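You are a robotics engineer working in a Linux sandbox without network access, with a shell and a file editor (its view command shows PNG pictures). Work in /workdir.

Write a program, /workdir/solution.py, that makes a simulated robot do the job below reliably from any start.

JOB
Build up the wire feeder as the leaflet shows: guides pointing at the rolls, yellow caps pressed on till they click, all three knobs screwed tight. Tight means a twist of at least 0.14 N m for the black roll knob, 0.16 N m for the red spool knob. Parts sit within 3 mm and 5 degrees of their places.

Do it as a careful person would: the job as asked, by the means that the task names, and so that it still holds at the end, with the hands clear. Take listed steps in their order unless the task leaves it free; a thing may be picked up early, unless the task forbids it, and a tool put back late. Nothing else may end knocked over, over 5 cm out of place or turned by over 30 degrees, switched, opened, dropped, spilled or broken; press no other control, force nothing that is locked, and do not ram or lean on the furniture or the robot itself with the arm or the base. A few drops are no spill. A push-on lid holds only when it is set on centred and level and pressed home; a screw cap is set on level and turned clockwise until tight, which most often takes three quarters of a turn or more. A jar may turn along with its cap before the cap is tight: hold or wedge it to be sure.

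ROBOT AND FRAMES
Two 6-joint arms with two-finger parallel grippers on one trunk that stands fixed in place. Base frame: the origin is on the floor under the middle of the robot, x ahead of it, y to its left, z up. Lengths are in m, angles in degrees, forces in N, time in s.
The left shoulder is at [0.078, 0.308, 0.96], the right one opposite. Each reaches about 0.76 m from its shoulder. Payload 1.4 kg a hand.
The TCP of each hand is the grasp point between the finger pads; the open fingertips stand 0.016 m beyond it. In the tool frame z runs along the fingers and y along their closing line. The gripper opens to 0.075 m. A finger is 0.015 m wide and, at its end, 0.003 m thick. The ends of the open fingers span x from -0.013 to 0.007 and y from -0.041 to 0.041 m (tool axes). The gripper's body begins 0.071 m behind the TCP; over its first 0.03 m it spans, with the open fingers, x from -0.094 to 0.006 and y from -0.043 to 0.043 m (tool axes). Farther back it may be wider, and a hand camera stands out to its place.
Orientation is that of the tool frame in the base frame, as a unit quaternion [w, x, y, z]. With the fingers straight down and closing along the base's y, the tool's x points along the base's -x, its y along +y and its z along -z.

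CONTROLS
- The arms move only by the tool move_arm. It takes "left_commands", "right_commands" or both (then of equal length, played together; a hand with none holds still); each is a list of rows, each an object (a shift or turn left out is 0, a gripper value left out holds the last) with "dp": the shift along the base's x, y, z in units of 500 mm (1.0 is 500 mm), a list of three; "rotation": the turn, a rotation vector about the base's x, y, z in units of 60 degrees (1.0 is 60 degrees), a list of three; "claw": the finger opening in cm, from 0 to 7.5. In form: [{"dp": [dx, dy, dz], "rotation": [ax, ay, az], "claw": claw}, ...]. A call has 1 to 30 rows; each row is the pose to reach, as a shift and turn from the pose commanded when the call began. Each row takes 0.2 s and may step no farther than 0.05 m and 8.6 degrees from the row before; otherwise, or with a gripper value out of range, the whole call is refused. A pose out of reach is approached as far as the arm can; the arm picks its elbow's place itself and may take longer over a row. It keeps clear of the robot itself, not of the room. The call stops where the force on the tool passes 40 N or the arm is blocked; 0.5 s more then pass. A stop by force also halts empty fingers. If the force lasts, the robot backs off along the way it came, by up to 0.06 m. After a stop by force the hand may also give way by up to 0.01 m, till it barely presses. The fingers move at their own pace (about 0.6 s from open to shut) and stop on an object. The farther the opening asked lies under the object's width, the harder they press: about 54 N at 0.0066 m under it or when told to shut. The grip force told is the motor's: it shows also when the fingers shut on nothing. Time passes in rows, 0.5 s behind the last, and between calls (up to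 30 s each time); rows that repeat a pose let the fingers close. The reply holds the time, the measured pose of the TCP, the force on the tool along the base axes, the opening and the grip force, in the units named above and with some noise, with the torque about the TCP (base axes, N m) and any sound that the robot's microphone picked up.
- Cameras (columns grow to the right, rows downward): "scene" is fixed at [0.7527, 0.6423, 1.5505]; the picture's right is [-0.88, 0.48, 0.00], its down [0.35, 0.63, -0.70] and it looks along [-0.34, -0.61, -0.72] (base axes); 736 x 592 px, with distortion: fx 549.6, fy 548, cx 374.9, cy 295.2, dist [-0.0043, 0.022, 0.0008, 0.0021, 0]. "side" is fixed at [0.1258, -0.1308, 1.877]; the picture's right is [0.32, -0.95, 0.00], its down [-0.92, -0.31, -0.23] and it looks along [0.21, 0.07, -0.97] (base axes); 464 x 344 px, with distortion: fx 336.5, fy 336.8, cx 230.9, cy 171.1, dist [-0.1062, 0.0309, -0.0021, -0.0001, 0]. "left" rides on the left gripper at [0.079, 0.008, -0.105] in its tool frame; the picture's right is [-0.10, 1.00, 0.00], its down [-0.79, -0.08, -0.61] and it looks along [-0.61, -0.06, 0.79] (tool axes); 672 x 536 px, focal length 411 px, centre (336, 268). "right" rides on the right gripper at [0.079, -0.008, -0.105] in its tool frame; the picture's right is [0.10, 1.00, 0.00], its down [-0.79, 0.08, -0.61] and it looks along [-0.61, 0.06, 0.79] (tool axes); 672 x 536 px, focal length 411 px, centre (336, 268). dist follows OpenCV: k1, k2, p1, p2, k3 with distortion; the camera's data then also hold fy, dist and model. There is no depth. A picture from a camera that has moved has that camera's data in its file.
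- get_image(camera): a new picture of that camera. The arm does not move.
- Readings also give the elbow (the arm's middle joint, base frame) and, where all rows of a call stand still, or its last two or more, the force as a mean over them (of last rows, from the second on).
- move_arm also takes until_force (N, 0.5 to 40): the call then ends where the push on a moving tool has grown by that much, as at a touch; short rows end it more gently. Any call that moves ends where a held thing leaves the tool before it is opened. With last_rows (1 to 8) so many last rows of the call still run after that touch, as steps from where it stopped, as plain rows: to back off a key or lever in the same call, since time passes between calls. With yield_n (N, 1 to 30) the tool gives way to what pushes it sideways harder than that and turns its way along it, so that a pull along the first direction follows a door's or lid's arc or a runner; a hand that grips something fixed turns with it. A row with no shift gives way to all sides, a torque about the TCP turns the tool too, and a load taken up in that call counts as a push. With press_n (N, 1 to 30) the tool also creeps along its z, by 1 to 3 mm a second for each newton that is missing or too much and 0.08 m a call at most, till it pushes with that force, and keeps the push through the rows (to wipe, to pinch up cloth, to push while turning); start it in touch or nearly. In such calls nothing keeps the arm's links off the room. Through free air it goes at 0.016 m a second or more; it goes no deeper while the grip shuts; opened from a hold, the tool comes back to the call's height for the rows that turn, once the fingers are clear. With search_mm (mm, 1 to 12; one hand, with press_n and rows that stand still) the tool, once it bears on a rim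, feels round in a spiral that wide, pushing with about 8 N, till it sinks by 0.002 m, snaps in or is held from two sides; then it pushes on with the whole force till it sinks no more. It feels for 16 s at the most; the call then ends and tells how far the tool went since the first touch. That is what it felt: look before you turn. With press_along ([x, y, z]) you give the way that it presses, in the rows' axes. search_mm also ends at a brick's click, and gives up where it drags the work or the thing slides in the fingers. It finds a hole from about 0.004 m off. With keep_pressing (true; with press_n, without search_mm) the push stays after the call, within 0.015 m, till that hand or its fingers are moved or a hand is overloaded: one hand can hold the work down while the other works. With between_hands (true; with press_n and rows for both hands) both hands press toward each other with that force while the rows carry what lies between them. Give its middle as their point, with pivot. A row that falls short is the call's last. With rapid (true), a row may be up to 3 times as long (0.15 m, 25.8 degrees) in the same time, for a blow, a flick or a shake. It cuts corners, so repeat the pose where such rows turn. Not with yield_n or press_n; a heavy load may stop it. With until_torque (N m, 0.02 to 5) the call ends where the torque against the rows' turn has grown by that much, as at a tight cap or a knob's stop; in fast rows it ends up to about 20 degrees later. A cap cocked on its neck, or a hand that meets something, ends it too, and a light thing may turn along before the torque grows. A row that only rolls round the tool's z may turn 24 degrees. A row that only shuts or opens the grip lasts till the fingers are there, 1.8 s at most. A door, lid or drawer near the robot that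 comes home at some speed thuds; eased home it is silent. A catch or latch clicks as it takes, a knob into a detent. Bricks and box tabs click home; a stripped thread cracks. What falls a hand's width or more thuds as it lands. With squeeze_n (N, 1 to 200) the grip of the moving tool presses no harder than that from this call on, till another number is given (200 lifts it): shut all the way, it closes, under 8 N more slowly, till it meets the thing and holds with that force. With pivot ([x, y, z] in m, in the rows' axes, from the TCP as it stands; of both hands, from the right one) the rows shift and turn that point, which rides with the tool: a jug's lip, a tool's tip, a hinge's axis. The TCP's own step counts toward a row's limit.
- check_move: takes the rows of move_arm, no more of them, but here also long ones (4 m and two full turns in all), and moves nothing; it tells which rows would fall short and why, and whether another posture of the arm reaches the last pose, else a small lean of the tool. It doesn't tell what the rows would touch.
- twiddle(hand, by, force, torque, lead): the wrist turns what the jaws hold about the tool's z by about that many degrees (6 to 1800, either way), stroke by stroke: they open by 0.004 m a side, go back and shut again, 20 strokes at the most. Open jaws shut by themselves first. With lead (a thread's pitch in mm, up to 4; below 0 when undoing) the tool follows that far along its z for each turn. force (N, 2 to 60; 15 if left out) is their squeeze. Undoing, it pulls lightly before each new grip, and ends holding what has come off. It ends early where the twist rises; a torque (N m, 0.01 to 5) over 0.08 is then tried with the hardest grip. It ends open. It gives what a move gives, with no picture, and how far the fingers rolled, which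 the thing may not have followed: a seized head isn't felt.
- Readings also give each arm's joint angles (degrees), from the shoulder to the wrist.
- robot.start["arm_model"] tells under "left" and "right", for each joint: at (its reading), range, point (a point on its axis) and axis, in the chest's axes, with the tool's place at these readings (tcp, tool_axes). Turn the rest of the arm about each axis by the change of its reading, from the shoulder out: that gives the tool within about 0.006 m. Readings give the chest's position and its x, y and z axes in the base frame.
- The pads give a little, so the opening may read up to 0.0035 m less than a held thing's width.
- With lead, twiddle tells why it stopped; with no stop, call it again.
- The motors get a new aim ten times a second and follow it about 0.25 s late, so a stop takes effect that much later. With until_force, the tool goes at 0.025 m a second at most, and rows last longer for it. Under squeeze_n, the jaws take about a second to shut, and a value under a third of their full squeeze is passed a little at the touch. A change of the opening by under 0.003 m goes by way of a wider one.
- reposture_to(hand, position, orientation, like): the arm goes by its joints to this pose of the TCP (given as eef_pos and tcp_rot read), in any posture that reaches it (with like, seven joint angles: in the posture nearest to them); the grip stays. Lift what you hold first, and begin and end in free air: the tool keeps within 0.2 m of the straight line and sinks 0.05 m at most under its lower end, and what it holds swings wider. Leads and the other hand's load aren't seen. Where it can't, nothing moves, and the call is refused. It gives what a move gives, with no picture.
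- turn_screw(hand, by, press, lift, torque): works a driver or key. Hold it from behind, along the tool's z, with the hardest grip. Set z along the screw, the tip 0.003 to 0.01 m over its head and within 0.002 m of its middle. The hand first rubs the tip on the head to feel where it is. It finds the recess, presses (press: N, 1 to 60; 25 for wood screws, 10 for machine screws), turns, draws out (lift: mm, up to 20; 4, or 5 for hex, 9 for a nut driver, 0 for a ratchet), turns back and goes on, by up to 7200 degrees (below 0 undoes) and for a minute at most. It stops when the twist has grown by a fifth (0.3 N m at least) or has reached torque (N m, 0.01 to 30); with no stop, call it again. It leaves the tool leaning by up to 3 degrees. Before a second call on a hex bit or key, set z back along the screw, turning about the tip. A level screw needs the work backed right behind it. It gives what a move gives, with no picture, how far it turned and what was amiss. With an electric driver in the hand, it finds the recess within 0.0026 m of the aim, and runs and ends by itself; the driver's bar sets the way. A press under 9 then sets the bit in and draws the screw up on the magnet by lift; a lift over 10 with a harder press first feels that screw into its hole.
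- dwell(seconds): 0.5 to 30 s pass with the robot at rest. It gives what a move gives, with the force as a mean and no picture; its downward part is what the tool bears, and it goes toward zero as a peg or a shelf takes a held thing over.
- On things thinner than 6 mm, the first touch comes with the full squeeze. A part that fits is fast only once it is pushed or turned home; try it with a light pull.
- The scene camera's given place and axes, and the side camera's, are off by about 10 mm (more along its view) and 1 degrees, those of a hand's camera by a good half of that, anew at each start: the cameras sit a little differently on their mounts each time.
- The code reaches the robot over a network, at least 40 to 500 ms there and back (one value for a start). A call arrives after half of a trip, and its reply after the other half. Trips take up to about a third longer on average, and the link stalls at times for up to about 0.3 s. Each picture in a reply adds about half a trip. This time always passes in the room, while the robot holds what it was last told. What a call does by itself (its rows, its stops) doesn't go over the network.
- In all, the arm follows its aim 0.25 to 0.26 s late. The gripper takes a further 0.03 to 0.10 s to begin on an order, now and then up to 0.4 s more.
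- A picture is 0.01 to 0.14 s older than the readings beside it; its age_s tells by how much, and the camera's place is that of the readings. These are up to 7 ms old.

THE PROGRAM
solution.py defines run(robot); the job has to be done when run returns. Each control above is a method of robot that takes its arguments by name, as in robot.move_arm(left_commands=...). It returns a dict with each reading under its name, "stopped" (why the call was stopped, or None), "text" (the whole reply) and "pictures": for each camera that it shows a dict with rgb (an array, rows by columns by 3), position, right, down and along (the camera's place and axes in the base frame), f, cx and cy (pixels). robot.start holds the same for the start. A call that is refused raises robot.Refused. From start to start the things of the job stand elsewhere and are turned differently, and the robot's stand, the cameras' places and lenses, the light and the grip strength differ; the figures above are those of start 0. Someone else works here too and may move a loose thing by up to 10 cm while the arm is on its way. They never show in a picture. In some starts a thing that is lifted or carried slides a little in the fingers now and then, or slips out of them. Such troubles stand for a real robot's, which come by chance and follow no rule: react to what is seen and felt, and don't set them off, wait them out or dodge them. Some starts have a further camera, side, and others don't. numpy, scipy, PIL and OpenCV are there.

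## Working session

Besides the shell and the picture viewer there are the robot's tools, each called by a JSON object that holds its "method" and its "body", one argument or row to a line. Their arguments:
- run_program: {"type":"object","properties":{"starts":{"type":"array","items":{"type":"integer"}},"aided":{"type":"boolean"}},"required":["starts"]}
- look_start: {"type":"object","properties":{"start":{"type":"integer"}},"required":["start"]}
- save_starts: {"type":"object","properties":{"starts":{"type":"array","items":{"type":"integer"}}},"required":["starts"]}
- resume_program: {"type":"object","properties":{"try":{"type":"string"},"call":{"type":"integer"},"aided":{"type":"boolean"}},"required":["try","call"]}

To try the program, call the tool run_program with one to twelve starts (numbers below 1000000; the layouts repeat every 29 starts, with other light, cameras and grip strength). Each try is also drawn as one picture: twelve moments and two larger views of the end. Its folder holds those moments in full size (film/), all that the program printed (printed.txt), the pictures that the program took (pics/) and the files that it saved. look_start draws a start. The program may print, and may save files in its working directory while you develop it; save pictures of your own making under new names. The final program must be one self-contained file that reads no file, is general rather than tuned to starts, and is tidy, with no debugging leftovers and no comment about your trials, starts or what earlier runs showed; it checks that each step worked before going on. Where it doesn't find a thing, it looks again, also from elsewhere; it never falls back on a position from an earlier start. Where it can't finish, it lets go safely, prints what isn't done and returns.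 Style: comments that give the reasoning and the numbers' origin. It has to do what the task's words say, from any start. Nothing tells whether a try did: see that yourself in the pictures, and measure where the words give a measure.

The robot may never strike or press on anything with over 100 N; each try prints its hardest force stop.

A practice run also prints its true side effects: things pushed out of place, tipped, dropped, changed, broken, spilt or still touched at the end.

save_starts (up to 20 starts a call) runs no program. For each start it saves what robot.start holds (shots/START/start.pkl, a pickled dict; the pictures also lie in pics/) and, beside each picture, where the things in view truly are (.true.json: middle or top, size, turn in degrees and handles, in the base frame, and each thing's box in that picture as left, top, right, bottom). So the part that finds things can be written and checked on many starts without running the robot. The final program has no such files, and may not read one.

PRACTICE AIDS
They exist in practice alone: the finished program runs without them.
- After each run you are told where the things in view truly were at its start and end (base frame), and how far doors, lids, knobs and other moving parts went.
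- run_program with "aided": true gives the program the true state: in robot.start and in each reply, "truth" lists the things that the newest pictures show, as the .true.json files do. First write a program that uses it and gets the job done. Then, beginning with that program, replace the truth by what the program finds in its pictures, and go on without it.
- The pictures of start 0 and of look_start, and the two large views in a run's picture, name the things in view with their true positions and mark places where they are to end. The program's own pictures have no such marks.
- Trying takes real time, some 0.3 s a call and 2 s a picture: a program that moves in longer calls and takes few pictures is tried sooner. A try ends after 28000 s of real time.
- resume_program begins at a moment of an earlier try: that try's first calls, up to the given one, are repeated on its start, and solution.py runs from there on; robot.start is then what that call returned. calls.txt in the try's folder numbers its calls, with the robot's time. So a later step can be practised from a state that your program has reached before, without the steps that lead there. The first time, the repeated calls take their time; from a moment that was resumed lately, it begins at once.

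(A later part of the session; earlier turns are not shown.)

{"method": "run_program", "body": {
  "starts": [10,20,23,27,2,4,13,28,1,3,5,8],
  "aided": true
}}

```text
start 10: the program ran to its end; ended at 2299 s after 1110 calls; force stops 0; side effects: none; picture: runs/021_start10/film.png
truly, at the start (base frame, m): white inlet guide middle [0.22, 0.324, 0.756], turned -84.0 degrees; green middle guide middle [0.18, 0.51, 0.756], turned -179.0 degrees; brass outlet guide middle [0.476, 0.144, 0.756], turned -124.0 degrees; brass pinion middle [0.655, 0.213, 0.75], turned 53.0 degrees; grey drive gear middle [0.218, 0.458, 0.75], turned 77.0 degrees; steel feed roll middle [0.261, 0.588, 0.746], turned 25.0 degrees; red pressure arm middle [0.381, 0.578, 0.752], turned 114.0 degrees; grey drive gear middle [0.498, 0.475, 0.75], turned -153.0 degrees; steel feed roll middle [0.724, 0.256, 0.746], turned -122.0 degrees; red pressure arm middle [0.595, 0.115, 0.752], turned -103.0 degrees; blue wire spool middle [0.205, 0.737, 0.762], turned -155.0 degrees; black roll knob middle [0.098, 0.462, 0.751], turned 17.0 degrees; yellow pivot cap middle [0.066, 0.609, 0.748], turned -132.0 degrees; black roll knob middle [0.681, 0.141, 0.751], turned 29.0 degrees; yellow pivot cap middle [0.525, 0.049, 0.748], turned -86.0 degrees; red spool knob middle [0.726, 0.062, 0.75], turned -115.0 degrees
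truly, at the end (base frame, m): white inlet guide middle [0.401, 0.36, 0.798], turned -44.0 degrees; green middle guide middle [0.455, 0.306, 0.798], turned 133.0 degrees; brass outlet guide middle [0.508, 0.253, 0.798], turned -45.0 degrees; brass pinion middle [0.432, 0.283, 0.792], turned 45.0 degrees; grey drive gear middle [0.418, 0.321, 0.792], turned 58.0 degrees; steel feed roll middle [0.418, 0.321, 0.796], turned -50.0 degrees; red pressure arm middle [0.445, 0.348, 0.794], turned -45.0 degrees; grey drive gear middle [0.469, 0.27, 0.792], turned 150.0 degrees; steel feed roll middle [0.469, 0.27, 0.796], turned -166.0 degrees; red pressure arm middle [0.496, 0.296, 0.794], turned -45.0 degrees; blue wire spool middle [0.363, 0.445, 0.807], turned 180.0 degrees; black roll knob middle [0.47, 0.27, 0.813], turned -43.0 degrees; yellow pivot cap middle [0.439, 0.37, 0.816], turned 152.0 degrees; black roll knob middle [0.419, 0.321, 0.813], turned 45.0 degrees; yellow pivot cap middle [0.49, 0.319, 0.816], turned -59.0 degrees; red spool knob middle [0.363, 0.445, 0.84], turned -45.0 degrees
black roll knob: the fingers did not close on the part
black roll knob: the arm was stopped on its way
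black roll knob: the arm was stopped on its way
The wire feeder is built up.
fitted 16 real 2572 cpu 183

start 20: the program ran to its end; ended at 2616 s after 1436 calls; force stops 1, the hardest at 40 N; side effects: none; picture: runs/021_start20/film.png
truly, at the start (base frame, m): white inlet guide middle [0.423, 0.122, 0.756], turned -60.0 degrees; green middle guide middle [0.477, 0.221, 0.756], turned -176.0 degrees; brass outlet guide middle [0.429, -0.169, 0.756], turned 69.0 degrees; brass pinion middle [0.436, -0.357, 0.75], turned -151.0 degrees; grey drive gear middle [0.602, 0.474, 0.75], turned 85.0 degrees; steel feed roll middle [0.52, 0.292, 0.746], turned -122.0 degrees; red pressure arm middle [0.729, 0.23, 0.752], turned -37.0 degrees; grey drive gear middle [0.625, -0.244, 0.75], turned 147.0 degrees; steel feed roll middle [0.52, -0.359, 0.746], turned 133.0 degrees; red pressure arm middle [0.487, -0.28, 0.752], turned 22.0 degrees; blue wire spool middle [0.625, 0.348, 0.762], turned 110.0 degrees; black roll knob middle [0.414, 0.342, 0.751], turned -104.0 degrees; yellow pivot cap middle [0.502, 0.374, 0.748], turned 107.0 degrees; black roll knob middle [0.581, -0.455, 0.751], turned 105.0 degrees; yellow pivot cap middle [0.478, -0.415, 0.748], turned -41.0 degrees; red spool knob middle [0.659, -0.419, 0.75], turned -27.0 degrees
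truly, at the end (base frame, m): white inlet guide middle [0.539, 0.021, 0.798], turned -89.0 degrees; green middle guide middle [0.539, -0.055, 0.798], turned -90.0 degrees; brass outlet guide middle [0.538, -0.131, 0.798], turned -89.0 degrees; brass pinion middle [0.505, -0.055, 0.792], turned -180.0 degrees; grey drive gear middle [0.523, -0.019, 0.792], turned 38.0 degrees; steel feed roll middle [0.522, -0.091, 0.796], turned -134.0 degrees; red pressure arm middle [0.561, -0.09, 0.794], turned -90.0 degrees; grey drive gear middle [0.523, -0.091, 0.792], turned 169.0 degrees; steel feed roll middle [0.522, -0.019, 0.796], turned -158.0 degrees; red pressure arm middle [0.561, -0.019, 0.794], turned -90.0 degrees; blue wire spool middle [0.571, 0.108, 0.807], turned 76.0 degrees; black roll knob middle [0.523, -0.091, 0.813], turned -135.0 degrees; yellow pivot cap middle [0.572, 0.001, 0.816], turned 63.0 degrees; black roll knob middle [0.523, -0.019, 0.813], turned 165.0 degrees; yellow pivot cap middle [0.572, -0.071, 0.816], turned 5.0 degrees; red spool knob middle [0.571, 0.108, 0.84], turned 45.0 degrees
red spool knob: the fingers did not close on the part
The wire feeder is built up.
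fitted 16 real 2867 cpu 140

start 23: the program ran to its end; ended at 2586 s after 1370 calls; force stops 0; side effects: none; picture: runs/021_start23/film.png
truly, at the start (base frame, m): white inlet guide middle [0.413, 0.043, 0.756], turned 106.0 degrees; green middle guide middle [0.47, 0.161, 0.756], turned 157.0 degrees; brass outlet guide middle [0.5, -0.378, 0.756], turned -16.0 degrees; brass pinion middle [0.429, -0.401, 0.75], turned -75.0 degrees; grey drive gear middle [0.684, 0.211, 0.75], turned -96.0 degrees; steel feed roll middle [0.608, 0.173, 0.746], turned 88.0 degrees; red pressure arm middle [0.398, 0.4, 0.752], turned -77.0 degrees; grey drive gear middle [0.416, -0.02, 0.75], turned 30.0 degrees; steel feed roll middle [0.577, -0.428, 0.746], turned 36.0 degrees; red pressure arm middle [0.425, -0.284, 0.752], turned 119.0 degrees; blue wire spool middle [0.679, 0.331, 0.762], turned -82.0 degrees; black roll knob middle [0.487, 0.28, 0.751], turned -4.0 degrees; yellow pivot cap middle [0.428, 0.107, 0.748], turned 153.0 degrees; black roll knob middle [0.496, -0.511, 0.751], turned 126.0 degrees; yellow pivot cap middle [0.409, -0.599, 0.748], turned 119.0 degrees; red spool knob middle [0.569, -0.491, 0.75], turned 25.0 degrees
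truly, at the end (base frame, m): white inlet guide middle [0.539, -0.079, 0.798], turned -90.0 degrees; green middle guide middle [0.539, -0.155, 0.798], turned 88.0 degrees; brass outlet guide middle [0.538, -0.231, 0.798], turned -90.0 degrees; brass pinion middle [0.505, -0.155, 0.792], turned -90.0 degrees; grey drive gear middle [0.523, -0.191, 0.792], turned -154.0 degrees; steel feed roll middle [0.523, -0.19, 0.796], turned 12.0 degrees; red pressure arm middle [0.56, -0.191, 0.794], turned -90.0 degrees; grey drive gear middle [0.523, -0.119, 0.792], turned -35.0 degrees; steel feed roll middle [0.523, -0.119, 0.796], turned 65.0 degrees; red pressure arm middle [0.56, -0.119, 0.794], turned -90.0 degrees; blue wire spool middle [0.571, 0.008, 0.807], turned -133.0 degrees; black roll knob middle [0.523, -0.191, 0.813], turned -77.0 degrees; yellow pivot cap middle [0.572, -0.171, 0.816], turned 122.0 degrees; black roll knob middle [0.523, -0.119, 0.813], turned -160.0 degrees; yellow pivot cap middle [0.572, -0.099, 0.816], turned 165.0 degrees; red spool knob middle [0.571, 0.008, 0.84], turned 90.0 degrees
The wire feeder is built up.
fitted 16 real 2830 cpu 177

start 27: the program ran to its end; ended at 2935 s after 1416 calls; force stops 0; side effects: none; picture: runs/021_start27/film.png
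truly, at the start (base frame, m): white inlet guide middle [0.464, 0.136, 0.756], turned -138.0 degrees; green middle guide middle [0.405, 0.089, 0.756], turned -25.0 degrees; brass outlet guide middle [0.412, -0.207, 0.756], turned -72.0 degrees; brass pinion middle [0.391, -0.418, 0.75], turned -88.0 degrees; grey drive gear middle [0.409, 0.014, 0.75], turned 124.0 degrees; steel feed roll middle [0.556, 0.21, 0.746], turned -156.0 degrees; red pressure arm middle [0.644, 0.135, 0.752], turned 52.0 degrees; grey drive gear middle [0.522, -0.315, 0.75], turned -26.0 degrees; steel feed roll middle [0.468, -0.472, 0.746], turned 40.0 degrees; red pressure arm middle [0.619, -0.354, 0.752], turned 18.0 degrees; blue wire spool middle [0.747, 0.267, 0.762], turned 66.0 degrees; black roll knob middle [0.483, 0.239, 0.751], turned -31.0 degrees; yellow pivot cap middle [0.585, 0.31, 0.748], turned 152.0 degrees; black roll knob middle [0.499, -0.541, 0.751], turned -97.0 degrees; yellow pivot cap middle [0.481, -0.394, 0.748], turned 122.0 degrees; red spool knob middle [0.732, -0.472, 0.75], turned 108.0 degrees
truly, at the end (base frame, m): white inlet guide middle [0.539, -0.078, 0.798], turned -90.0 degrees; green middle guide middle [0.538, -0.155, 0.798], turned -91.0 degrees; brass outlet guide middle [0.538, -0.231, 0.798], turned -90.0 degrees; brass pinion middle [0.505, -0.154, 0.792], turned -90.0 degrees; grey drive gear middle [0.523, -0.119, 0.792], turned 65.0 degrees; steel feed roll middle [0.523, -0.191, 0.796], turned 142.0 degrees; red pressure arm middle [0.561, -0.191, 0.794], turned -90.0 degrees; grey drive gear middle [0.523, -0.191, 0.792], turned -10.0 degrees; steel feed roll middle [0.523, -0.119, 0.796], turned 68.0 degrees; red pressure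 arm middle [0.56, -0.119, 0.794], turned -90.0 degrees; blue wire spool middle [0.571, 0.008, 0.807], turned 92.0 degrees; black roll knob middle [0.523, -0.191, 0.813], turned -105.0 degrees; yellow pivot cap middle [0.572, -0.171, 0.816], turned 76.0 degrees; black roll knob middle [0.523, -0.119, 0.813], turned -58.0 degrees; yellow pivot cap middle [0.572, -0.099, 0.816], turned 153.0 degrees; red spool knob middle [0.571, 0.008, 0.84], turned -165.0 degrees
black roll knob: the part is not found within reach
blue wire spool: the part does not come up
The wire feeder is built up.
fitted 16 real 3129 cpu 215

start 2: the program ran to its end; ended at 2694 s after 1394 calls; force stops 0; side effects: none; picture: runs/021_start2/film.png
truly, at the start (base frame, m): white inlet guide middle [0.443, 0.234, 0.756], turned 142.0 degrees; green middle guide middle [0.524, 0.344, 0.756], turned -161.0 degrees; brass outlet guide middle [0.462, -0.302, 0.756], turned 48.0 degrees; brass pinion middle [0.52, -0.366, 0.75], turned 170.0 degrees; grey drive gear middle [0.416, 0.473, 0.75], turned -139.0 degrees; steel feed roll middle [0.642, 0.385, 0.746], turned 18.0 degrees; red pressure arm middle [0.693, 0.307, 0.752], turned 96.0 degrees; grey drive gear middle [0.427, -0.239, 0.75], turned 115.0 degrees; steel feed roll middle [0.538, -0.275, 0.746], turned 143.0 degrees; red pressure arm middle [0.41, -0.125, 0.752], turned 166.0 degrees; blue wire spool middle [0.754, 0.466, 0.762], turned 127.0 degrees; black roll knob middle [0.579, 0.431, 0.751], turned -73.0 degrees; yellow pivot cap middle [0.427, 0.382, 0.748], turned -82.0 degrees; black roll knob middle [0.431, -0.413, 0.751], turned -58.0 degrees; yellow pivot cap middle [0.429, -0.352, 0.748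], turned 5.0 degrees; red spool knob middle [0.699, -0.334, 0.75], turned -124.0 degrees
truly, at the end (base frame, m): white inlet guide middle [0.539, 0.071, 0.798], turned -90.0 degrees; green middle guide middle [0.539, -0.005, 0.798], turned -90.0 degrees; brass outlet guide middle [0.539, -0.081, 0.798], turned -90.0 degrees; brass pinion middle [0.505, -0.004, 0.792], turned -180.0 degrees; grey drive gear middle [0.523, 0.031, 0.792], turned -168.0 degrees; steel feed roll middle [0.523, 0.031, 0.796], turned -18.0 degrees; red pressure arm middle [0.561, -0.041, 0.794], turned -90.0 degrees; grey drive gear middle [0.523, -0.041, 0.792], turned 116.0 degrees; steel feed roll middle [0.522, -0.042, 0.796], turned 176.0 degrees; red pressure arm middle [0.561, 0.031, 0.794], turned -90.0 degrees; blue wire spool middle [0.57, 0.158, 0.807], turned 90.0 degrees; black roll knob middle [0.523, 0.031, 0.813], turned -117.0 degrees; yellow pivot cap middle [0.572, 0.051, 0.816], turned -128.0 degrees; black roll knob middle [0.523, -0.041, 0.813], turned 2.0 degrees; yellow pivot cap middle [0.572, -0.021, 0.816], turned 47.0 degrees; red spool knob middle [0.571, 0.158, 0.84], turned -15.0 degrees
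red spool knob: the fingers did not close on the part
red spool knob: the fingers did not close on the part
The wire feeder is built up.
fitted 16 real 2811 cpu 155

start 4: the program ran to its end; ended at 2833 s after 1664 calls; force stops 0; side effects: none; picture: runs/021_start4/film.png
truly, at the start (base frame, m): white inlet guide middle [0.476, 0.266, 0.756], turned -168.0 degrees; green middle guide middle [0.441, 0.318, 0.756], turned 123.0 degrees; brass outlet guide middle [0.405, -0.15, 0.756], turned 70.0 degrees; brass pinion middle [0.481, -0.227, 0.75], turned -66.0 degrees; grey drive gear middle [0.421, 0.052, 0.75], turned 10.0 degrees; steel feed roll middle [0.456, 0.38, 0.746], turned 159.0 degrees; red pressure arm middle [0.653, 0.145, 0.752], turned -89.0 degrees; grey drive gear middle [0.455, -0.414, 0.75], turned -95.0 degrees; steel feed roll middle [0.517, -0.29, 0.746], turned -103.0 degrees; red pressure arm middle [0.744, -0.462, 0.752], turned 97.0 degrees; blue wire spool middle [0.699, 0.294, 0.762], turned 168.0 degrees; black roll knob middle [0.573, 0.479, 0.751], turned -136.0 degrees; yellow pivot cap middle [0.457, 0.491, 0.748], turned 126.0 degrees; black roll knob middle [0.662, -0.429, 0.751], turned -176.0 degrees; yellow pivot cap middle [0.52, -0.396, 0.748], turned -155.0 degrees; red spool knob middle [0.578, -0.382, 0.75], turned 18.0 degrees
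truly, at the end (base frame, m): white inlet guide middle [0.539, 0.021, 0.798], turned -90.0 degrees; green middle guide middle [0.539, -0.055, 0.798], turned 91.0 degrees; brass outlet guide middle [0.538, -0.131, 0.798], turned -91.0 degrees; brass pinion middle [0.505, -0.055, 0.792], turned -89.0 degrees; grey drive gear middle [0.523, -0.091, 0.792], turned -31.0 degrees; steel feed roll middle [0.523, -0.091, 0.796], turned 113.0 degrees; red pressure arm middle [0.56, -0.019, 0.794], turned -90.0 degrees; grey drive gear middle [0.523, -0.019, 0.792], turned -68.0 degrees; steel feed roll middle [0.523, -0.02, 0.796], turned -88.0 degrees; red pressure arm middle [0.56, -0.091, 0.794], turned -90.0 degrees; blue wire spool middle [0.571, 0.108, 0.807], turned 144.0 degrees; black roll knob middle [0.523, -0.019, 0.813], turned 177.0 degrees; yellow pivot cap middle [0.572, 0.001, 0.816], turned 67.0 degrees; black roll knob middle [0.523, -0.091, 0.813], turned -133.0 degrees; yellow pivot cap middle [0.572, -0.071, 0.816], turned -110.0 degrees; red spool knob middle [0.571, 0.108, 0.84], turned 120.0 degrees
red pressure arm: the part has left the fingers
red spool knob: the fingers did not close on the part
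The wire feeder is built up.
fitted 16 real 2952 cpu 151

start 13: the program ran to its end; ended at 2891 s after 1678 calls; force stops 0; side effects: none; picture: runs/021_start13/film.png
truly, at the start (base frame, m): white inlet guide middle [0.366, 0.067, 0.756], turned -3.0 degrees; green middle guide middle [0.445, 0.171, 0.756], turned -145.0 degrees; brass outlet guide middle [0.418, -0.302, 0.756], turned 91.0 degrees; brass pinion middle [0.36, -0.297, 0.75], turned 58.0 degrees; grey drive gear middle [0.636, 0.032, 0.75], turned 51.0 degrees; steel feed roll middle [0.593, 0.295, 0.746], turned -58.0 degrees; red pressure arm middle [0.604, 0.213, 0.752], turned -57.0 degrees; grey drive gear middle [0.444, -0.435, 0.75], turned -77.0 degrees; steel feed roll middle [0.582, -0.3, 0.746], turned 24.0 degrees; red pressure arm middle [0.37, -0.201, 0.752], turned 36.0 degrees; blue wire spool middle [0.71, 0.336, 0.762], turned 56.0 degrees; black roll knob middle [0.47, 0.412, 0.751], turned 153.0 degrees; yellow pivot cap middle [0.406, 0.404, 0.748], turned -157.0 degrees; black roll knob middle [0.603, -0.503, 0.751], turned -124.0 degrees; yellow pivot cap middle [0.368, -0.47, 0.748], turned 176.0 degrees; red spool knob middle [0.449, -0.368, 0.75], turned 107.0 degrees
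truly, at the end (base frame, m): white inlet guide middle [0.489, -0.029, 0.798], turned -91.0 degrees; green middle guide middle [0.489, -0.105, 0.798], turned -89.0 degrees; brass outlet guide middle [0.488, -0.181, 0.798], turned -90.0 degrees; brass pinion middle [0.455, -0.105, 0.792], turned 90.0 degrees; grey drive gear middle [0.473, -0.141, 0.792], turned 54.0 degrees; steel feed roll middle [0.473, -0.141, 0.796], turned -85.0 degrees; red pressure arm middle [0.51, -0.14, 0.794], turned -90.0 degrees; grey drive gear middle [0.473, -0.069, 0.792], turned 24.0 degrees; steel feed roll middle [0.473, -0.069, 0.796], turned 23.0 degrees; red pressure arm middle [0.511, -0.069, 0.794], turned -90.0 degrees; blue wire spool middle [0.521, 0.058, 0.807], turned -12.0 degrees; black roll knob middle [0.473, -0.069, 0.813], turned 107.0 degrees; yellow pivot cap middle [0.522, -0.121, 0.816], turned 147.0 degrees; black roll knob middle [0.473, -0.141, 0.813], turned -65.0 degrees; yellow pivot cap middle [0.522, -0.049, 0.816], turned -126.0 degrees; red spool knob middle [0.521, 0.058, 0.84], turned 180.0 degrees
The wire feeder is built up.
fitted 16 real 3042 cpu 169

start 28: the program ran to its end; ended at 2698 s after 1492 calls; force stops 0; side effects: none; picture: runs/021_start28/film.png
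truly, at the start (base frame, m): white inlet guide middle [0.428, 0.388, 0.756], turned -32.0 degrees; green middle guide middle [0.414, 0.443, 0.756], turned 118.0 degrees; brass outlet guide middle [0.525, -0.172, 0.756], turned 82.0 degrees; brass pinion middle [0.448, 0.163, 0.75], turned -87.0 degrees; grey drive gear middle [0.423, 0.289, 0.75], turned 23.0 degrees; steel feed roll middle [0.475, 0.447, 0.746], turned 174.0 degrees; red pressure arm middle [0.416, 0.546, 0.752], turned 160.0 degrees; grey drive gear middle [0.486, -0.235, 0.75], turned -106.0 degrees; steel feed roll middle [0.589, -0.205, 0.746], turned 54.0 degrees; red pressure arm middle [0.414, -0.059, 0.752], turned -122.0 degrees; blue wire spool middle [0.658, 0.473, 0.762], turned -103.0 degrees; black roll knob middle [0.526, 0.494, 0.751], turned -79.0 degrees; yellow pivot cap middle [0.523, 0.602, 0.748], turned -106.0 degrees; black roll knob middle [0.502, -0.423, 0.751], turned 113.0 degrees; yellow pivot cap middle [0.511, -0.318, 0.748], turned -163.0 degrees; red spool knob middle [0.652, -0.252, 0.75], turned -103.0 degrees
truly, at the end (base frame, m): white inlet guide middle [0.538, 0.121, 0.798], turned -90.0 degrees; green middle guide middle [0.538, 0.045, 0.798], turned 90.0 degrees; brass outlet guide middle [0.538, -0.031, 0.798], turned -90.0 degrees; brass pinion middle [0.505, 0.045, 0.792], turned -90.0 degrees; grey drive gear middle [0.523, 0.081, 0.792], turned 9.0 degrees; steel feed roll middle [0.522, 0.081, 0.796], turned 159.0 degrees; red pressure arm middle [0.56, 0.009, 0.794], turned -90.0 degrees; grey drive gear middle [0.523, 0.009, 0.792], turned -83.0 degrees; steel feed roll middle [0.522, 0.009, 0.796], turned 87.0 degrees; red pressure arm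 middle [0.561, 0.081, 0.794], turned -90.0 degrees; blue wire spool middle [0.571, 0.208, 0.807], turned -165.0 degrees; black roll knob middle [0.523, 0.081, 0.813], turned -124.0 degrees; yellow pivot cap middle [0.572, 0.101, 0.816], turned -152.0 degrees; black roll knob middle [0.523, 0.009, 0.813], turned 173.0 degrees; yellow pivot cap middle [0.572, 0.029, 0.816], turned -137.0 degrees; red spool knob middle [0.571, 0.208, 0.84], turned -45.0 degrees
The wire feeder is built up.
fitted 16 real 2905 cpu 143

start 1: the program ran to its end; ended at 1214 s after 642 calls; force stops 0; side effects: none; picture: runs/021_start1/film.png
truly, at the start (base frame, m): white inlet guide middle [0.325, 0.215, 0.756], turned 60.0 degrees; green middle guide middle [0.367, 0.272, 0.756], turned 44.0 degrees; brass outlet guide middle [0.314, -0.27, 0.756], turned 32.0 degrees; brass pinion middle [0.566, -0.518, 0.75], turned -15.0 degrees; grey drive gear middle [0.299, 0.003, 0.75], turned 144.0 degrees; steel feed roll middle [0.382, 0.178, 0.746], turned -23.0 degrees; red pressure arm middle [0.478, 0.193, 0.752], turned 93.0 degrees; grey drive gear middle [0.505, -0.329, 0.75], turned 172.0 degrees; steel feed roll middle [0.385, -0.354, 0.746], turned 122.0 degrees; red pressure arm middle [0.316, -0.373, 0.752], turned 73.0 degrees; blue wire spool middle [0.447, 0.413, 0.762], turned 11.0 degrees; black roll knob middle [0.548, 0.26, 0.751], turned 171.0 degrees; yellow pivot cap middle [0.35, 0.369, 0.748], turned 123.0 degrees; black roll knob middle [0.448, -0.515, 0.751], turned 5.0 degrees; yellow pivot cap middle [0.418, -0.409, 0.748], turned -97.0 degrees; red spool knob middle [0.61, -0.374, 0.75], turned -143.0 degrees
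truly, at the end (base frame, m): white inlet guide middle [0.438, -0.029, 0.798], turned -90.0 degrees; green middle guide middle [0.367, 0.272, 0.756], turned 44.0 degrees; brass outlet guide middle [0.314, -0.27, 0.756], turned 32.0 degrees; brass pinion middle [0.405, -0.105, 0.792], turned 0.0 degrees; grey drive gear middle [0.407, 0.017, 0.792], turned 117.0 degrees; steel feed roll middle [0.423, -0.068, 0.796], turned -69.0 degrees; red pressure arm middle [0.478, 0.193, 0.752], turned 93.0 degrees; grey drive gear middle [0.423, -0.069, 0.792], turned -110.0 degrees; steel feed roll middle [0.492, -0.193, 0.788], turned 168.0 degrees; red pressure arm middle [0.316, -0.373, 0.752], turned 73.0 degrees; blue wire spool middle [0.447, 0.413, 0.762], turned 11.0 degrees; black roll knob middle [0.548, 0.26, 0.751], turned 171.0 degrees; yellow pivot cap middle [0.35, 0.369, 0.748], turned 123.0 degrees; black roll knob middle [0.448, -0.515, 0.751], turned 5.0 degrees; yellow pivot cap middle [0.418, -0.409, 0.748], turned -97.0 degrees; red spool knob middle [0.61, -0.374, 0.75], turned -143.0 degrees
DROP white inlet guide ([0.481, 0.0, 0.798], 0)
white inlet guide: the part has left the fingers
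DROP brass pinion ([0.417, 0.024, 0.792], 0)
brass pinion: the part has left the fingers
DROP grey drive gear ([0.407, 0.017, 0.792], 0)
grey drive gear: the part has left the fingers
DROP steel feed roll ([0.492, -0.193, 0.788], 0)
steel feed roll: the part has left the fingers
Not done: green middle guide, brass outlet guide, grey drive gear, steel feed roll, black roll knob, black roll knob, red pressure arm, red pressure arm, yellow pivot cap, yellow pivot cap, blue wire spool, red spool knob
fitted 4 real 1326 cpu 204

start 3: the program ran to its end; ended at 3283 s after 1659 calls; force stops 0; side effects: wf cap1 on the floor; picture: runs/021_start3/film.png
truly, at the start (base frame, m): white inlet guide middle [0.313, 0.052, 0.756], turned -33.0 degrees; green middle guide middle [0.419, 0.225, 0.756], turned 105.0 degrees; brass outlet guide middle [0.399, -0.382, 0.756], turned -24.0 degrees; brass pinion middle [0.597, -0.363, 0.75], turned -50.0 degrees; grey drive gear middle [0.487, 0.335, 0.75], turned 5.0 degrees; steel feed roll middle [0.375, 0.204, 0.746], turned 9.0 degrees; red pressure arm middle [0.577, -0.006, 0.752], turned -171.0 degrees; grey drive gear middle [0.545, -0.569, 0.75], turned 115.0 degrees; steel feed roll middle [0.378, -0.445, 0.746], turned -102.0 degrees; red pressure arm middle [0.519, -0.396, 0.752], turned 51.0 degrees; blue wire spool middle [0.605, 0.281, 0.762], turned 109.0 degrees; black roll knob middle [0.393, 0.406, 0.751], turned -146.0 degrees; yellow pivot cap middle [0.393, 0.346, 0.748], turned -41.0 degrees; black roll knob middle [0.434, -0.428, 0.751], turned 149.0 degrees; yellow pivot cap middle [0.394, -0.51, 0.748], turned -128.0 degrees; red spool knob middle [0.634, -0.49, 0.75], turned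 46.0 degrees
truly, at the end (base frame, m): white inlet guide middle [0.313, 0.052, 0.756], turned -33.0 degrees; green middle guide middle [0.396, -0.105, 0.798], turned -99.0 degrees; brass outlet guide middle [0.399, -0.382, 0.756], turned -24.0 degrees; brass pinion middle [0.597, -0.363, 0.75], turned -50.0 degrees; grey drive gear middle [0.439, -0.052, 0.792], turned 4.0 degrees; steel feed roll middle [0.375, 0.204, 0.746], turned 9.0 degrees; red pressure arm middle [0.461, -0.119, 0.794], turned -90.0 degrees; grey drive gear middle [0.423, -0.119, 0.792], turned 142.0 degrees; steel feed roll middle [0.378, -0.445, 0.746], turned -102.0 degrees; red pressure arm middle [0.397, -0.212, 0.803], turned -132.0 degrees; blue wire spool middle [0.605, 0.281, 0.762], turned 109.0 degrees; black roll knob middle [0.393, 0.406, 0.751], turned -146.0 degrees; yellow pivot cap middle [0.472, -0.099, 0.816], turned -98.0 degrees; black roll knob middle [0.434, -0.428, 0.751], turned 149.0 degrees; yellow pivot cap middle [0.248, -0.367, 0.008], turned 49.0 degrees; red spool knob middle [0.634, -0.49, 0.75], turned 46.0 degrees
DROP green middle guide ([0.401, -0.122, 0.798], 0)
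green middle guide: the part has left the fingers
green middle guide: the part is not found within reach
green middle guide: the part is not found within reach
green middle guide: the part is not found within reach
green middle guide: the part is not found within reach
green middle guide: the part is not found within reach
green middle guide: the part is not found within reach
green middle guide: the part is not found within reach
FAILED green middle guide
DROP grey drive gear ([0.471, -0.043, 0.792], 0)
grey drive gear: the part has left the fingers
grey drive gear: the part has left the fingers
grey drive gear: the part does not find its seat
grey drive gear: the part does not find its seat
grey drive gear: the part does not find its seat
grey drive gear: the part does not find its seat
DROP red pressure arm ([0.41, -0.239, 0.806], 73)
red pressure arm: the part has left the fingers
DROP yellow pivot cap ([0.393, 0.346, 0.748], 0)
yellow pivot cap: the part has left the fingers
Not done: white inlet guide, green middle guide, brass outlet guide, brass pinion, grey drive gear, steel feed roll, steel feed roll, black roll knob, black roll knob, red pressure arm, yellow pivot cap, blue wire spool, red spool knob
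fitted 3 real 3448 cpu 558

start 5: the program ran to its end; ended at 2298 s after 1068 calls; force stops 0; side effects: none; picture: runs/021_start5/film.png
truly, at the start (base frame, m): white inlet guide middle [0.344, 0.208, 0.756], turned 14.0 degrees; green middle guide middle [0.492, 0.242, 0.756], turned -64.0 degrees; brass outlet guide middle [0.547, -0.286, 0.756], turned 9.0 degrees; brass pinion middle [0.652, -0.179, 0.75], turned 73.0 degrees; grey drive gear middle [0.518, 0.437, 0.75], turned 73.0 degrees; steel feed roll middle [0.43, 0.164, 0.746], turned 83.0 degrees; red pressure arm middle [0.352, -0.048, 0.752], turned -6.0 degrees; grey drive gear middle [0.361, -0.188, 0.75], turned 155.0 degrees; steel feed roll middle [0.418, -0.36, 0.746], turned 161.0 degrees; red pressure arm middle [0.485, -0.472, 0.752], turned -179.0 degrees; blue wire spool middle [0.677, 0.407, 0.762], turned -85.0 degrees; black roll knob middle [0.449, 0.332, 0.751], turned -158.0 degrees; yellow pivot cap middle [0.367, 0.275, 0.748], turned -118.0 degrees; black roll knob middle [0.56, -0.342, 0.751], turned 64.0 degrees; yellow pivot cap middle [0.511, -0.401, 0.748], turned 51.0 degrees; red spool knob middle [0.619, -0.307, 0.75], turned 43.0 degrees
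truly, at the end (base frame, m): white inlet guide middle [0.471, 0.255, 0.756], turned 93.0 degrees; green middle guide middle [0.492, 0.242, 0.756], turned -64.0 degrees; brass outlet guide middle [0.522, -0.198, 0.798], turned -91.0 degrees; brass pinion middle [0.652, -0.179, 0.75], turned 73.0 degrees; grey drive gear middle [0.518, 0.437, 0.75], turned 73.0 degrees; steel feed roll middle [0.473, -0.069, 0.796], turned 53.0 degrees; red pressure arm middle [0.352, -0.048, 0.752], turned -6.0 degrees; grey drive gear middle [0.473, -0.069, 0.792], turned 162.0 degrees; steel feed roll middle [0.437, -0.023, 0.788], turned -155.0 degrees; red pressure arm middle [0.485, -0.472, 0.752], turned -179.0 degrees; blue wire spool middle [0.677, 0.407, 0.762], turned -85.0 degrees; black roll knob middle [0.449, 0.332, 0.751], turned -158.0 degrees; yellow pivot cap middle [0.367, 0.275, 0.748], turned -118.0 degrees; black roll knob middle [0.56, -0.342, 0.751], turned 64.0 degrees; yellow pivot cap middle [0.511, -0.401, 0.748], turned 51.0 degrees; red spool knob middle [0.619, -0.307, 0.75], turned 43.0 degrees
DROP grey drive gear ([0.443, 0.012, 0.792], 0)
grey drive gear: the part has left the fingers
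DROP steel feed roll ([0.437, -0.023, 0.788], 0)
steel feed roll: the part has left the fingers
DROP brass outlet guide ([0.522, -0.198, 0.798], 0)
brass outlet guide: the part has left the fingers
brass outlet guide: the part is not found within reach
brass outlet guide: the part is not found within reach
brass outlet guide: the part is not found within reach
brass outlet guide: the part is not found within reach
brass outlet guide: the part is not found within reach
brass outlet guide: the part is not found within reach
brass outlet guide: the part is not found within reach
FAILED brass outlet guide
DROP white inlet guide ([0.471, 0.255, 0.756], 123)
white inlet guide: the part has left the fingers
white inlet guide: the part is not found within reach
white inlet guide: the part is not found within reach
white inlet guide: the part is not found within reach
white inlet guide: the part is not found within reach
white inlet guide: the part is not found within reach
white inlet guide: the part is not found within reach
white inlet guide: the part is not found within reach
FAILED white inlet guide
Not done: white inlet guide, green middle guide, brass outlet guide, brass pinion, grey drive gear, steel feed roll, black roll knob, black roll knob, red pressure arm, red pressure arm, yellow pivot cap, yellow pivot cap, blue wire spool, red spool knob
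fitted 2 real 2582 cpu 529

start 8: the program ran to its end; ended at 1584 s after 739 calls; force stops 0; side effects: none; picture: runs/021_start8/film.png
truly, at the start (base frame, m): white inlet guide middle [0.377, 0.218, 0.756], turned -153.0 degrees; green middle guide middle [0.526, 0.278, 0.756], turned -97.0 degrees; brass outlet guide middle [0.434, -0.179, 0.756], turned -79.0 degrees; brass pinion middle [0.564, -0.281, 0.75], turned 168.0 degrees; grey drive gear middle [0.638, 0.126, 0.75], turned -31.0 degrees; steel feed roll middle [0.486, 0.481, 0.746], turned 41.0 degrees; red pressure arm middle [0.375, 0.12, 0.752], turned 43.0 degrees; grey drive gear middle [0.367, -0.087, 0.75], turned -40.0 degrees; steel feed roll middle [0.403, -0.257, 0.746], turned 58.0 degrees; red pressure arm middle [0.66, -0.395, 0.752], turned -159.0 degrees; blue wire spool middle [0.673, 0.374, 0.762], turned -139.0 degrees; black roll knob middle [0.562, 0.474, 0.751], turned -180.0 degrees; yellow pivot cap middle [0.438, 0.413, 0.748], turned 149.0 degrees; black roll knob middle [0.442, -0.31, 0.751], turned -85.0 degrees; yellow pivot cap middle [0.391, -0.311, 0.748], turned 31.0 degrees; red spool knob middle [0.602, -0.2, 0.75], turned -165.0 degrees
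truly, at the end (base frame, m): white inlet guide middle [0.377, 0.218, 0.756], turned -153.0 degrees; green middle guide middle [0.526, 0.278, 0.756], turned -97.0 degrees; brass outlet guide middle [0.434, -0.179, 0.756], turned -79.0 degrees; brass pinion middle [0.564, -0.281, 0.75], turned 168.0 degrees; grey drive gear middle [0.638, 0.126, 0.75], turned -31.0 degrees; steel feed roll middle [0.473, 0.031, 0.796], turned -48.0 degrees; red pressure arm middle [0.51, 0.031, 0.794], turned -90.0 degrees; grey drive gear middle [0.473, 0.031, 0.792], turned -40.0 degrees; steel feed roll middle [0.403, -0.257, 0.746], turned 58.0 degrees; red pressure arm middle [0.66, -0.395, 0.752], turned -159.0 degrees; blue wire spool middle [0.673, 0.374, 0.762], turned -139.0 degrees; black roll knob middle [0.488, 0.205, 0.795], turned 110.0 degrees; yellow pivot cap middle [0.438, 0.413, 0.748], turned 149.0 degrees; black roll knob middle [0.473, 0.031, 0.813], turned -41.0 degrees; yellow pivot cap middle [0.391, -0.311, 0.748], turned 31.0 degrees; red spool knob middle [0.602, -0.2, 0.75], turned -165.0 degrees
DROP grey drive gear ([0.556, 0.108, 0.792], 0)
grey drive gear: the part has left the fingers
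DROP steel feed roll ([0.479, 0.155, 0.788], 0)
steel feed roll: the part has left the fingers
DROP red pressure arm ([0.47, 0.153, 0.794], 0)
red pressure arm: the part has left the fingers
DROP black roll knob ([0.488, 0.205, 0.795], 90)
black roll knob: the part has left the fingers
Not done: white inlet guide, green middle guide, brass outlet guide, brass pinion, grey drive gear, steel feed roll, black roll knob, red pressure arm, yellow pivot cap, yellow pivot cap, blue wire spool, red spool knob
fitted 4 real 1724 cpu 193
```

```bash
cd /workdir; for s in 4 13; do awk '/move red spool knob/{f=1} f' runs/021_start$s/out.txt | grep -E "turning|turned|tighten|knob:|!!" | cut -c1-140 | awk '{ $3=""; print }' | head -48; echo; done; for s in 10 20 23 27 2 4 13 28; do echo -n "$s: "; awk '/ turning /{printf "%s", (n?n" strokes "t" tight; ":"") $5 $6 "/" $7 " "; n=0;t=0} / turned /{n++; if($0~/True/)t++} END{print n" strokes "t" tight"}' runs/021_start$s/out.txt; done
```

```text
2104s c1150  turning left 19 40
2132s c1162  turned z57 y-65 t0 0.35 False 0.09 34.10 [-1.3 2.3 17.7]
2147s c1169  turned z56 y171 t0 0.70 False 0.08 33.70 [-1.2 2.2 19.6]
2156s c1174  !! move_arm stopped in row 4 (left hand): the torque grew by the amount asked; the commanded pose is now the measured one N
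2157s c1175  turned z56 y165 t0 0.76 True 0.01 33.90 [-0.7 1.4 20.6]
2163s c1180  tighten 3.00 2.68 0.09
2165s c1182  !! move_arm stopped in row 3 (left hand): the torque grew by the amount asked; the commanded pose is now the measured one N
2166s c1183  turned z56 y161 t0 0.82 True -0.01 34.80 [-0.4 2.6 19.4]
2172s c1188  tighten 3.00 2.69 0.08
2174s c1190  !! move_arm stopped in row 4 (left hand): the torque grew by the amount asked; the commanded pose is now the measured one N
2175s c1191  turned z56 y154 t0 0.88 True 0.02 34.80 [-1.3 0.9 20.1]
2181s c1196  tighten 3.00 2.61 0.09
2189s c1200  turned z55 y28 t0 1.23 False 0.10 33.80 [-1.1 1.8 20.4]
2198s c1205  !! move_arm stopped in row 4 (left hand): the torque grew by the amount asked; the commanded pose is now the measured one N
2199s c1206  turned z55 y25 t0 1.28 True -0.01 33.50 [-0.7 1.8 20.5]
2205s c1211  tighten 3.00 2.43 0.07
2208s c1213  !! move_arm stopped in row 5 (left hand): the torque grew by the amount asked; the commanded pose is now the measured one N
2208s c1214  turned z55 y15 t0 1.34 True 0.12 33.90 [-1.0 1.7 17.1]
2214s c1219  tighten 3.00 2.52 0.08
2216s c1221  !! move_arm stopped in row 4 (left hand): the torque grew by the amount asked; the commanded pose is now the measured one N
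2217s c1222  turned z55 y7 t0 1.40 True -0.03 34.20 [0.3 1.8 21.3]
2223s c1227  tighten 3.00 2.99 0.11
2231s c1231  turned z55 y-118 t0 1.75 False 0.08 34.10 [-1.5 1.2 20.4]
2240s c1236  !! move_arm stopped in row 4 (left hand): the torque grew by the amount asked; the commanded pose is now the measured one N
2241s c1237  turned z55 y-125 t0 1.81 True 0.07 32.70 [-1.4 1.3 20.7]
2247s c1242  tighten 3.00 2.60 0.12
2249s c1244  !! move_arm stopped in row 4 (left hand): the torque grew by the amount asked; the commanded pose is now the measured one N
2250s c1245  turned z55 y-131 t0 1.87 True 0.04 33.50 [-0.1 2.5 19.9]
2256s c1250  tighten 3.00 2.50 0.09
2264s c1254  turned z54 y106 t0 2.22 False 0.08 34.50 [-1.1 1.9 17.6]
2274s c1259  !! move_arm stopped in row 4 (left hand): the torque grew by the amount asked; the commanded pose is now the measured one N
2275s c1260  turned z54 y97 t0 2.27 True 0.04 34.00 [-1.6 1.4 19.6]
2281s c1265  tighten 3.00 2.80 0.08
2284s c1267  !! move_arm stopped in row 5 (left hand): the torque grew by the amount asked; the commanded pose is now the measured one N
2284s c1268  turned z54 y88 t0 2.33 True 0.07 32.90 [-0.6 1.4 20.8]
2291s c1273  tighten 3.00 2.57 0.08
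2299s c1277  turned z54 y-36 t0 2.68 False 0.10 33.50 [-1.1 1.3 19.8]
2308s c1282  !! move_arm stopped in row 4 (left hand): the torque grew by the amount asked; the commanded pose is now the measured one N
2308s c1283  turned z54 y-39 t0 2.74 True 0.09 32.30 [-1.6 0.9 20.6]
2314s c1288  tighten 3.00 2.74 0.13
2317s c1290  !! move_arm stopped in row 4 (left hand): the torque grew by the amount asked; the commanded pose is now the measured one N
2318s c1291  turned z54 y-45 t0 2.80 True -0.01 33.70 [-0.4 2.2 19.5]
2324s c1296  tighten 3.00 2.81 0.06
2327s c1298  !! move_arm stopped in row 5 (left hand): the torque grew by the amount asked; the commanded pose is now the measured one N
2328s c1299  turned z54 y-55 t0 2.86 True 0.09 34.30 [-0.7 1.9 18.8]
2333s c1304  tighten 3.00 2.54 0.10
2336s c1306  !! move_arm stopped in row 4 (left hand): the torque grew by the amount asked; the commanded pose is now the measured one N
2336s c1307  turned z54 y-62 t0 2.92 True 0.06 32.80 [-0.5 1.3 20.2]

1977s c992  turning left 21 35
2008s c1005  turned z57 y-18 t0 0.39 False 0.11 34.10 [-0.2 1.2 18.9]
2024s c1012  turned z56 y-158 t0 0.78 False 0.09 33.60 [-0.3 2.1 21.0]
2035s c1017  !! move_arm stopped in row 4 (left hand): the torque grew by the amount asked; the commanded pose is now the measured one N
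2035s c1018  turned z56 y-163 t0 0.84 True 0.02 33.80 [-0.3 1.4 19.9]
2041s c1023  tighten 3.00 2.44 0.09
2044s c1025  !! move_arm stopped in row 4 (left hand): the torque grew by the amount asked; the commanded pose is now the measured one N
2044s c1026  turned z56 y-169 t0 0.89 True 0.09 34.20 [-1.0 1.4 20.4]
2050s c1031  tighten 3.00 2.46 0.09
2054s c1033  !! move_arm stopped in row 5 (left hand): the torque grew by the amount asked; the commanded pose is now the measured one N
2054s c1034  turned z56 y-178 t0 0.95 True 0.04 33.80 [-1.5 0.7 20.9]
2059s c1039  tighten 3.00 2.62 0.09
2068s c1043  turned z55 y44 t0 1.34 False 0.14 33.70 [-0.1 0.5 20.4]
2078s c1048  !! move_arm stopped in row 4 (left hand): the torque grew by the amount asked; the commanded pose is now the measured one N
2078s c1049  turned z55 y40 t0 1.40 True 0.08 33.00 [-1.2 0.6 21.8]
2084s c1054  tighten 3.00 2.97 0.07
2086s c1056  !! move_arm stopped in row 4 (left hand): the torque grew by the amount asked; the commanded pose is now the measured one N
2087s c1057  turned z55 y33 t0 1.46 True 0.01 34.80 [-0.0 1.7 17.9]
2093s c1062  tighten 3.00 2.37 0.11
2096s c1064  !! move_arm stopped in row 4 (left hand): the torque grew by the amount asked; the commanded pose is now the measured one N
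2097s c1065  turned z55 y25 t0 1.52 True 0.09 32.60 [-0.5 1.5 21.6]
2103s c1070  tighten 3.00 2.56 0.09
2106s c1072  !! move_arm stopped in row 5 (left hand): the torque grew by the amount asked; the commanded pose is now the measured one N
2107s c1073  turned z55 y13 t0 1.58 True 0.10 33.60 [0.1 1.8 20.0]
2113s c1078  tighten 3.00 2.63 0.08
2115s c1080  !! move_arm stopped in row 5 (left hand): the torque grew by the amount asked; the commanded pose is now the measured one N
2116s c1081  turned z55 y3 t0 1.63 True 0.12 33.40 [-1.1 0.5 21.1]
2122s c1086  tighten 3.00 2.46 0.10
2126s c1088  !! move_arm stopped in row 5 (left hand): the torque grew by the amount asked; the commanded pose is now the measured one N
2126s c1089  turned z55 y-11 t0 1.69 True 0.01 33.70 [-0.8 1.2 20.4]
2132s c1094  tighten 3.00 2.74 0.07
2135s c1096  !! move_arm stopped in row 4 (left hand): the torque grew by the amount asked; the commanded pose is now the measured one N
2136s c1097  turned z55 y-18 t0 1.75 True 0.08 33.80 [-1.2 1.1 20.5]
2142s c1102  tighten 3.00 2.78 0.09
2144s c1104  !! move_arm stopped in row 4 (left hand): the torque grew by the amount asked; the commanded pose is now the measured one N
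2145s c1105  turned z55 y-25 t0 1.81 True 0.02 32.90 [-0.5 1.3 21.0]
2150s c1110  tighten 3.00 2.45 0.10
2153s c1112  !! move_arm stopped in row 4 (left hand): the torque grew by the amount asked; the commanded pose is now the measured one N
2154s c1113  turned z55 y-34 t0 1.87 True 0.02 32.80 [-0.0 1.6 21.4]
2159s c1118  tighten 3.00 3.03 0.08
2162s c1120  !! move_arm stopped in row 5 (left hand): the torque grew by the amount asked; the commanded pose is now the measured one N
2163s c1121  turned z55 y-47 t0 1.93 True 0.07 32.30 [-0.1 1.5 21.1]
2170s c1126  tighten 3.00 2.92 0.08
2172s c1128  !! move_arm stopped in row 4 (left hand): the torque grew by the amount asked; the commanded pose is now the measured one N
2173s c1129  turned z55 y-53 t0 1.98 True 0.03 32.90 [-0.6 0.9 21.0]
2179s c1134  tighten 3.00 2.59 0.09
2181s c1136  !! move_arm stopped in row 3 (left hand): the torque grew by the amount asked; the commanded pose is now the measured one N
2182s c1137  turned z55 y-59 t0 2.04 True 0.04 32.90 [-1.1 0.7 21.1]

10: left29/10 15 strokes 5 tight; left29/10 1 strokes 1 tight; left29/10 12 strokes 2 tight; left29/10 16 strokes 6 tight
20: left17/35 30 strokes 12 tight; right21/25 17 strokes 3 tight; left19/40 40 strokes 27 tight; left19/40 4 strokes 2 tight
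23: right29/10 15 strokes 5 tight; right29/10 14 strokes 4 tight; left15/45 52 strokes 34 tight
27: right25/10 16 strokes 4 tight; right29/10 18 strokes 9 tight; left17/50 47 strokes 30 tight
2: left19/25 23 strokes 7 tight; right21/35 25 strokes 11 tight; left19/25 33 strokes 21 tight; left21/30 5 strokes 2 tight; left21/30 2 strokes 2 tight
4: right19/35 35 strokes 20 tight; right23/20 24 strokes 11 tight; left19/40 58 strokes 45 tight; left17/35 2 strokes 2 tight
13: right29/10 17 strokes 7 tight; right29/10 19 strokes 9 tight; left21/35 84 strokes 74 tight
28: left23/20 25 strokes 12 tight; left19/35 27 strokes 11 tight; left21/30 53 strokes 40 tight
```

```bash
cd /workdir; for s in 20 2 4; do awk '/move red spool knob/{f=1} f' runs/021_start$s/out.txt | grep -v -E "align|on seat" | grep -B9 -A1 "knob: " | cut -c1-125 | awk '{ $3=""; print }' ; echo; done; grep -B12 -A25 "knob: the fingers" runs/021_start10/out.txt | cut -c1-150;  grep -B8 "stopped on its" runs/021_start10/out.txt | cut -c1-150
```

```text
2489s c1363  tighten 3.00 3.09 0.09
2497s c1367  turned z50 y-40 t0 6.07 False 0.07 32.40 [-0.7 2.2 18.7]
2503s c1370  settle [0.7 0.8 0.9 0.3 0.6 -0.1] False
2506s c1372  !! move_arm stopped in row 4 (left hand): the torque grew by the amount asked; the commanded pose is now the
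2507s c1373  turned z50 y-43 t0 6.13 True 0.06 32.40 [-1.3 1.6 18.9]
2510s c1376  settle [-12.9 -10.1 -6.4 2.2 -1.6 -2.1] False
2512s c1377  settle [-13.1 -10.5 -6.7 2.1 -2.1 -2.1] False
2514s c1378  settle [-13.4 -10.1 -6.2 2.0 -2.2 -2.1] False
2516s c1379  settle [-13.5 -10.0 -6.1 2.0 -2.1 -2.1] False
red spool  the fingers did not close on the part
2528s c1387  turning left 19 40

2503s c1284  tighten 3.00 2.81 0.10
2512s c1288  turned z50 y87 t0 5.37 False 0.08 32.10 [-0.4 -2.9 18.9]
2518s c1291  settle [-1.2 -1.2 -1.4 0.3 -0.0 -0.1] False
2521s c1294  !! move_arm stopped in row 4 (left hand): the torque grew by the amount asked; the commanded pose is now the
2522s c1295  turned z50 y82 t0 5.42 True 0.06 32.40 [-0.8 1.6 20.8]
2526s c1298  settle [-9.0 -7.3 -10.2 2.1 -1.4 -0.9] False
2528s c1299  settle [-8.8 -8.6 -10.3 2.4 -1.5 -1.0] False
2531s c1300  settle [-10.0 -7.3 -9.8 2.2 -1.5 -1.1] False
2533s c1301  settle [-10.4 -7.6 -9.8 2.0 -1.4 -1.0] False
red spool  the fingers did not close on the part
2544s c1309  turning left 21 30
--  
2600s c1338  tighten 3.00 2.86 0.07
2608s c1342  turned z49 y19 t0 1.23 False 0.08 32.10 [0.6 -0.1 21.1]
2615s c1345  settle [-1.4 -0.3 -1.1 0.4 0.1 -0.2] False
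2618s c1347  !! move_arm stopped in row 4 (left hand): the torque grew by the amount asked; the commanded pose is now the
2619s c1348  turned z48 y15 t0 1.28 True 0.07 32.70 [0.1 1.2 20.8]
2622s c1351  settle [-7.7 -8.3 -7.7 2.1 -1.0 -1.4] False
2625s c1352  settle [-7.8 -9.3 -8.1 2.2 -0.9 -1.4] False
2627s c1353  settle [-8.3 -9.1 -7.6 2.2 -1.1 -1.4] False
2629s c1354  settle [-8.0 -9.3 -7.9 2.2 -1.0 -1.2] False
red spool  the fingers did not close on the part
2641s c1362  turning left 21 30

2710s c1594  tighten 3.00 2.40 0.08
2719s c1598  turned z49 y-127 t0 7.12 False 0.09 32.00 [-1.4 2.7 20.3]
2725s c1601  settle [-0.8 -1.9 -0.3 0.4 0.4 -0.4] False
2728s c1603  !! move_arm stopped in row 4 (left hand): the torque grew by the amount asked; the commanded pose is now the
2729s c1604  turned z49 y-131 t0 7.18 True 0.07 32.20 [-0.8 1.7 19.6]
2732s c1607  settle [-11.9 -12.8 -7.3 2.7 -1.1 -2.3] False
2734s c1608  settle [-11.4 -12.5 -6.6 2.3 -2.3 -1.7] False
2737s c1609  settle [-11.5 -12.3 -6.4 2.3 -2.3 -2.0] False
2739s c1610  settle [-11.4 -12.3 -6.4 2.3 -2.3 -2.0] False
red spool  the fingers did not close on the part
2751s c1618  turning left 17 35

1096s c536 p77 tighten 3.00 2.52 0.09
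1107s c541 p77 turned z21 y-61 t0 5.21 False 0.11 24.80 [0.3 1.0 20.3]
1117s c545 p77 settle [1.6 -2.6 -3.0 0.6 0.3 0.3] False
1118s c546 p77 settle [-0.6 -1.6 0.4 -0.0 -0.5 0.2] False
1122s c548 p77 !! move_arm stopped in row 5 (left hand): the torque grew by the amount asked; the commanded pose is now the measured one None 
1122s c549 p77 turned z21 y-71 t0 5.27 True 0.12 24.70 [-0.2 0.3 17.6]
1126s c552 p77 settle [0.2 -2.5 -1.2 0.5 -0.0 0.0] False
1128s c554 p77 tighten 3.00 2.84 0.11
1140s c559 p77 turned z21 y95 t0 5.81 False 0.09 24.70 [0.2 -0.5 19.4]
1150s c563 p77 settle [1.2 3.5 0.8 -0.5 0.1 0.2] False
1158s c567 p77 !! move_arm stopped in row 9 (left hand): the held thing left the tool; the commanded pose is now the measured one None 
1159s c568 p77 turned z20 y45 t0 6.20 True 0.08 0.00 [15.6 -14.9 21.6]
black roll knob: the fingers did not close on the part
1170s c575 p78 align 0.85 448 [0.9 -0.1 0.4]
1170s c575 p78 on seat black roll knob 0.72 138 [-0.4 0.2 2.0 0.1 -0.3 -0.8]
1170s c575 p78 turning left 29 10
1182s c580 p79 align 0.87 573 [-0.9 -1.0 -0.5]
1182s c580 p79 settle [1.8 2.1 -0.3 -0.2 0.1 0.2] True
1184s c581 p79 settle [0.2 2.1 -0.0 -0.0 -0.7 0.2] True
1187s c582 p79 settle [1.2 1.4 0.6 -0.4 -0.2 0.4] False
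1192s c585 p79 turned z20 y45 t0 0.12 True 0.59 24.80 [1.4 1.1 17.0]
1196s c588 p79 settle [1.3 -2.6 -3.3 0.6 0.4 0.1] False
1197s c589 p79 settle [0.3 -1.2 0.1 -0.1 -0.2 0.2] False
1200s c591 p79 tighten 3.00 0.40 0.51
1201s c592 p79 tighten 4.00 0.62 0.60
1206s c596 p80 align 0.84 565 [0.1 0.2 0.9]
1206s c596 p80 on seat black roll knob 0.61 138 [0.1 -0.1 1.0 -0.0 0.2 -0.4]
1206s c596 p80 done black roll knob ([0.419, 0.321, 0.813], 45.0, 0)
1206s c596 p80 move black roll knob left 6.51 A -35 26.00 [96.0 462.1 750.7] [238.4 534.1 736.4]
1215s c597 p80 tight route -0.85
1220s c598 p80 !! move_arm  None OOR
1225s c601 p80 !! move_arm  None OOR
black roll knob: the arm was stopped on its way
1226s c602 p80 move black roll knob left 6.53 A -35 26.00 [96.0 462.1 750.7] [241.3 534.7 736.4]
1234s c604 p80 !! move_arm  None OOR
1237s c607 p80 !! move_arm  None OOR
black roll knob: the arm was stopped on its way
1238s c608 p80 move black roll knob left 6.65 A -30 26.00 [96.0 462.1 750.7] [251.1 551.9 736.4]
1201s c592 p79 tighten 4.00 0.62 0.60
1206s c596 p80 align 0.84 565 [0.1 0.2 0.9]
1206s c596 p80 on seat black roll knob 0.61 138 [0.1 -0.1 1.0 -0.0 0.2 -0.4]
1206s c596 p80 done black roll knob ([0.419, 0.321, 0.813], 45.0, 0)
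1206s c596 p80 move black roll knob left 6.51 A -35 26.00 [96.0 462.1 750.7] [238.4 534.1 736.4]
1215s c597 p80 tight route -0.85
1220s c598 p80 !! move_arm  None OOR
1225s c601 p80 !! move_arm  None OOR
black roll knob: the arm was stopped on its way
1226s c602 p80 move black roll knob left 6.53 A -35 26.00 [96.0 462.1 750.7] [241.3 534.7 736.4]
1234s c604 p80 !! move_arm  None OOR
1237s c607 p80 !! move_arm  None OOR
black roll knob: the arm was stopped on its way
```

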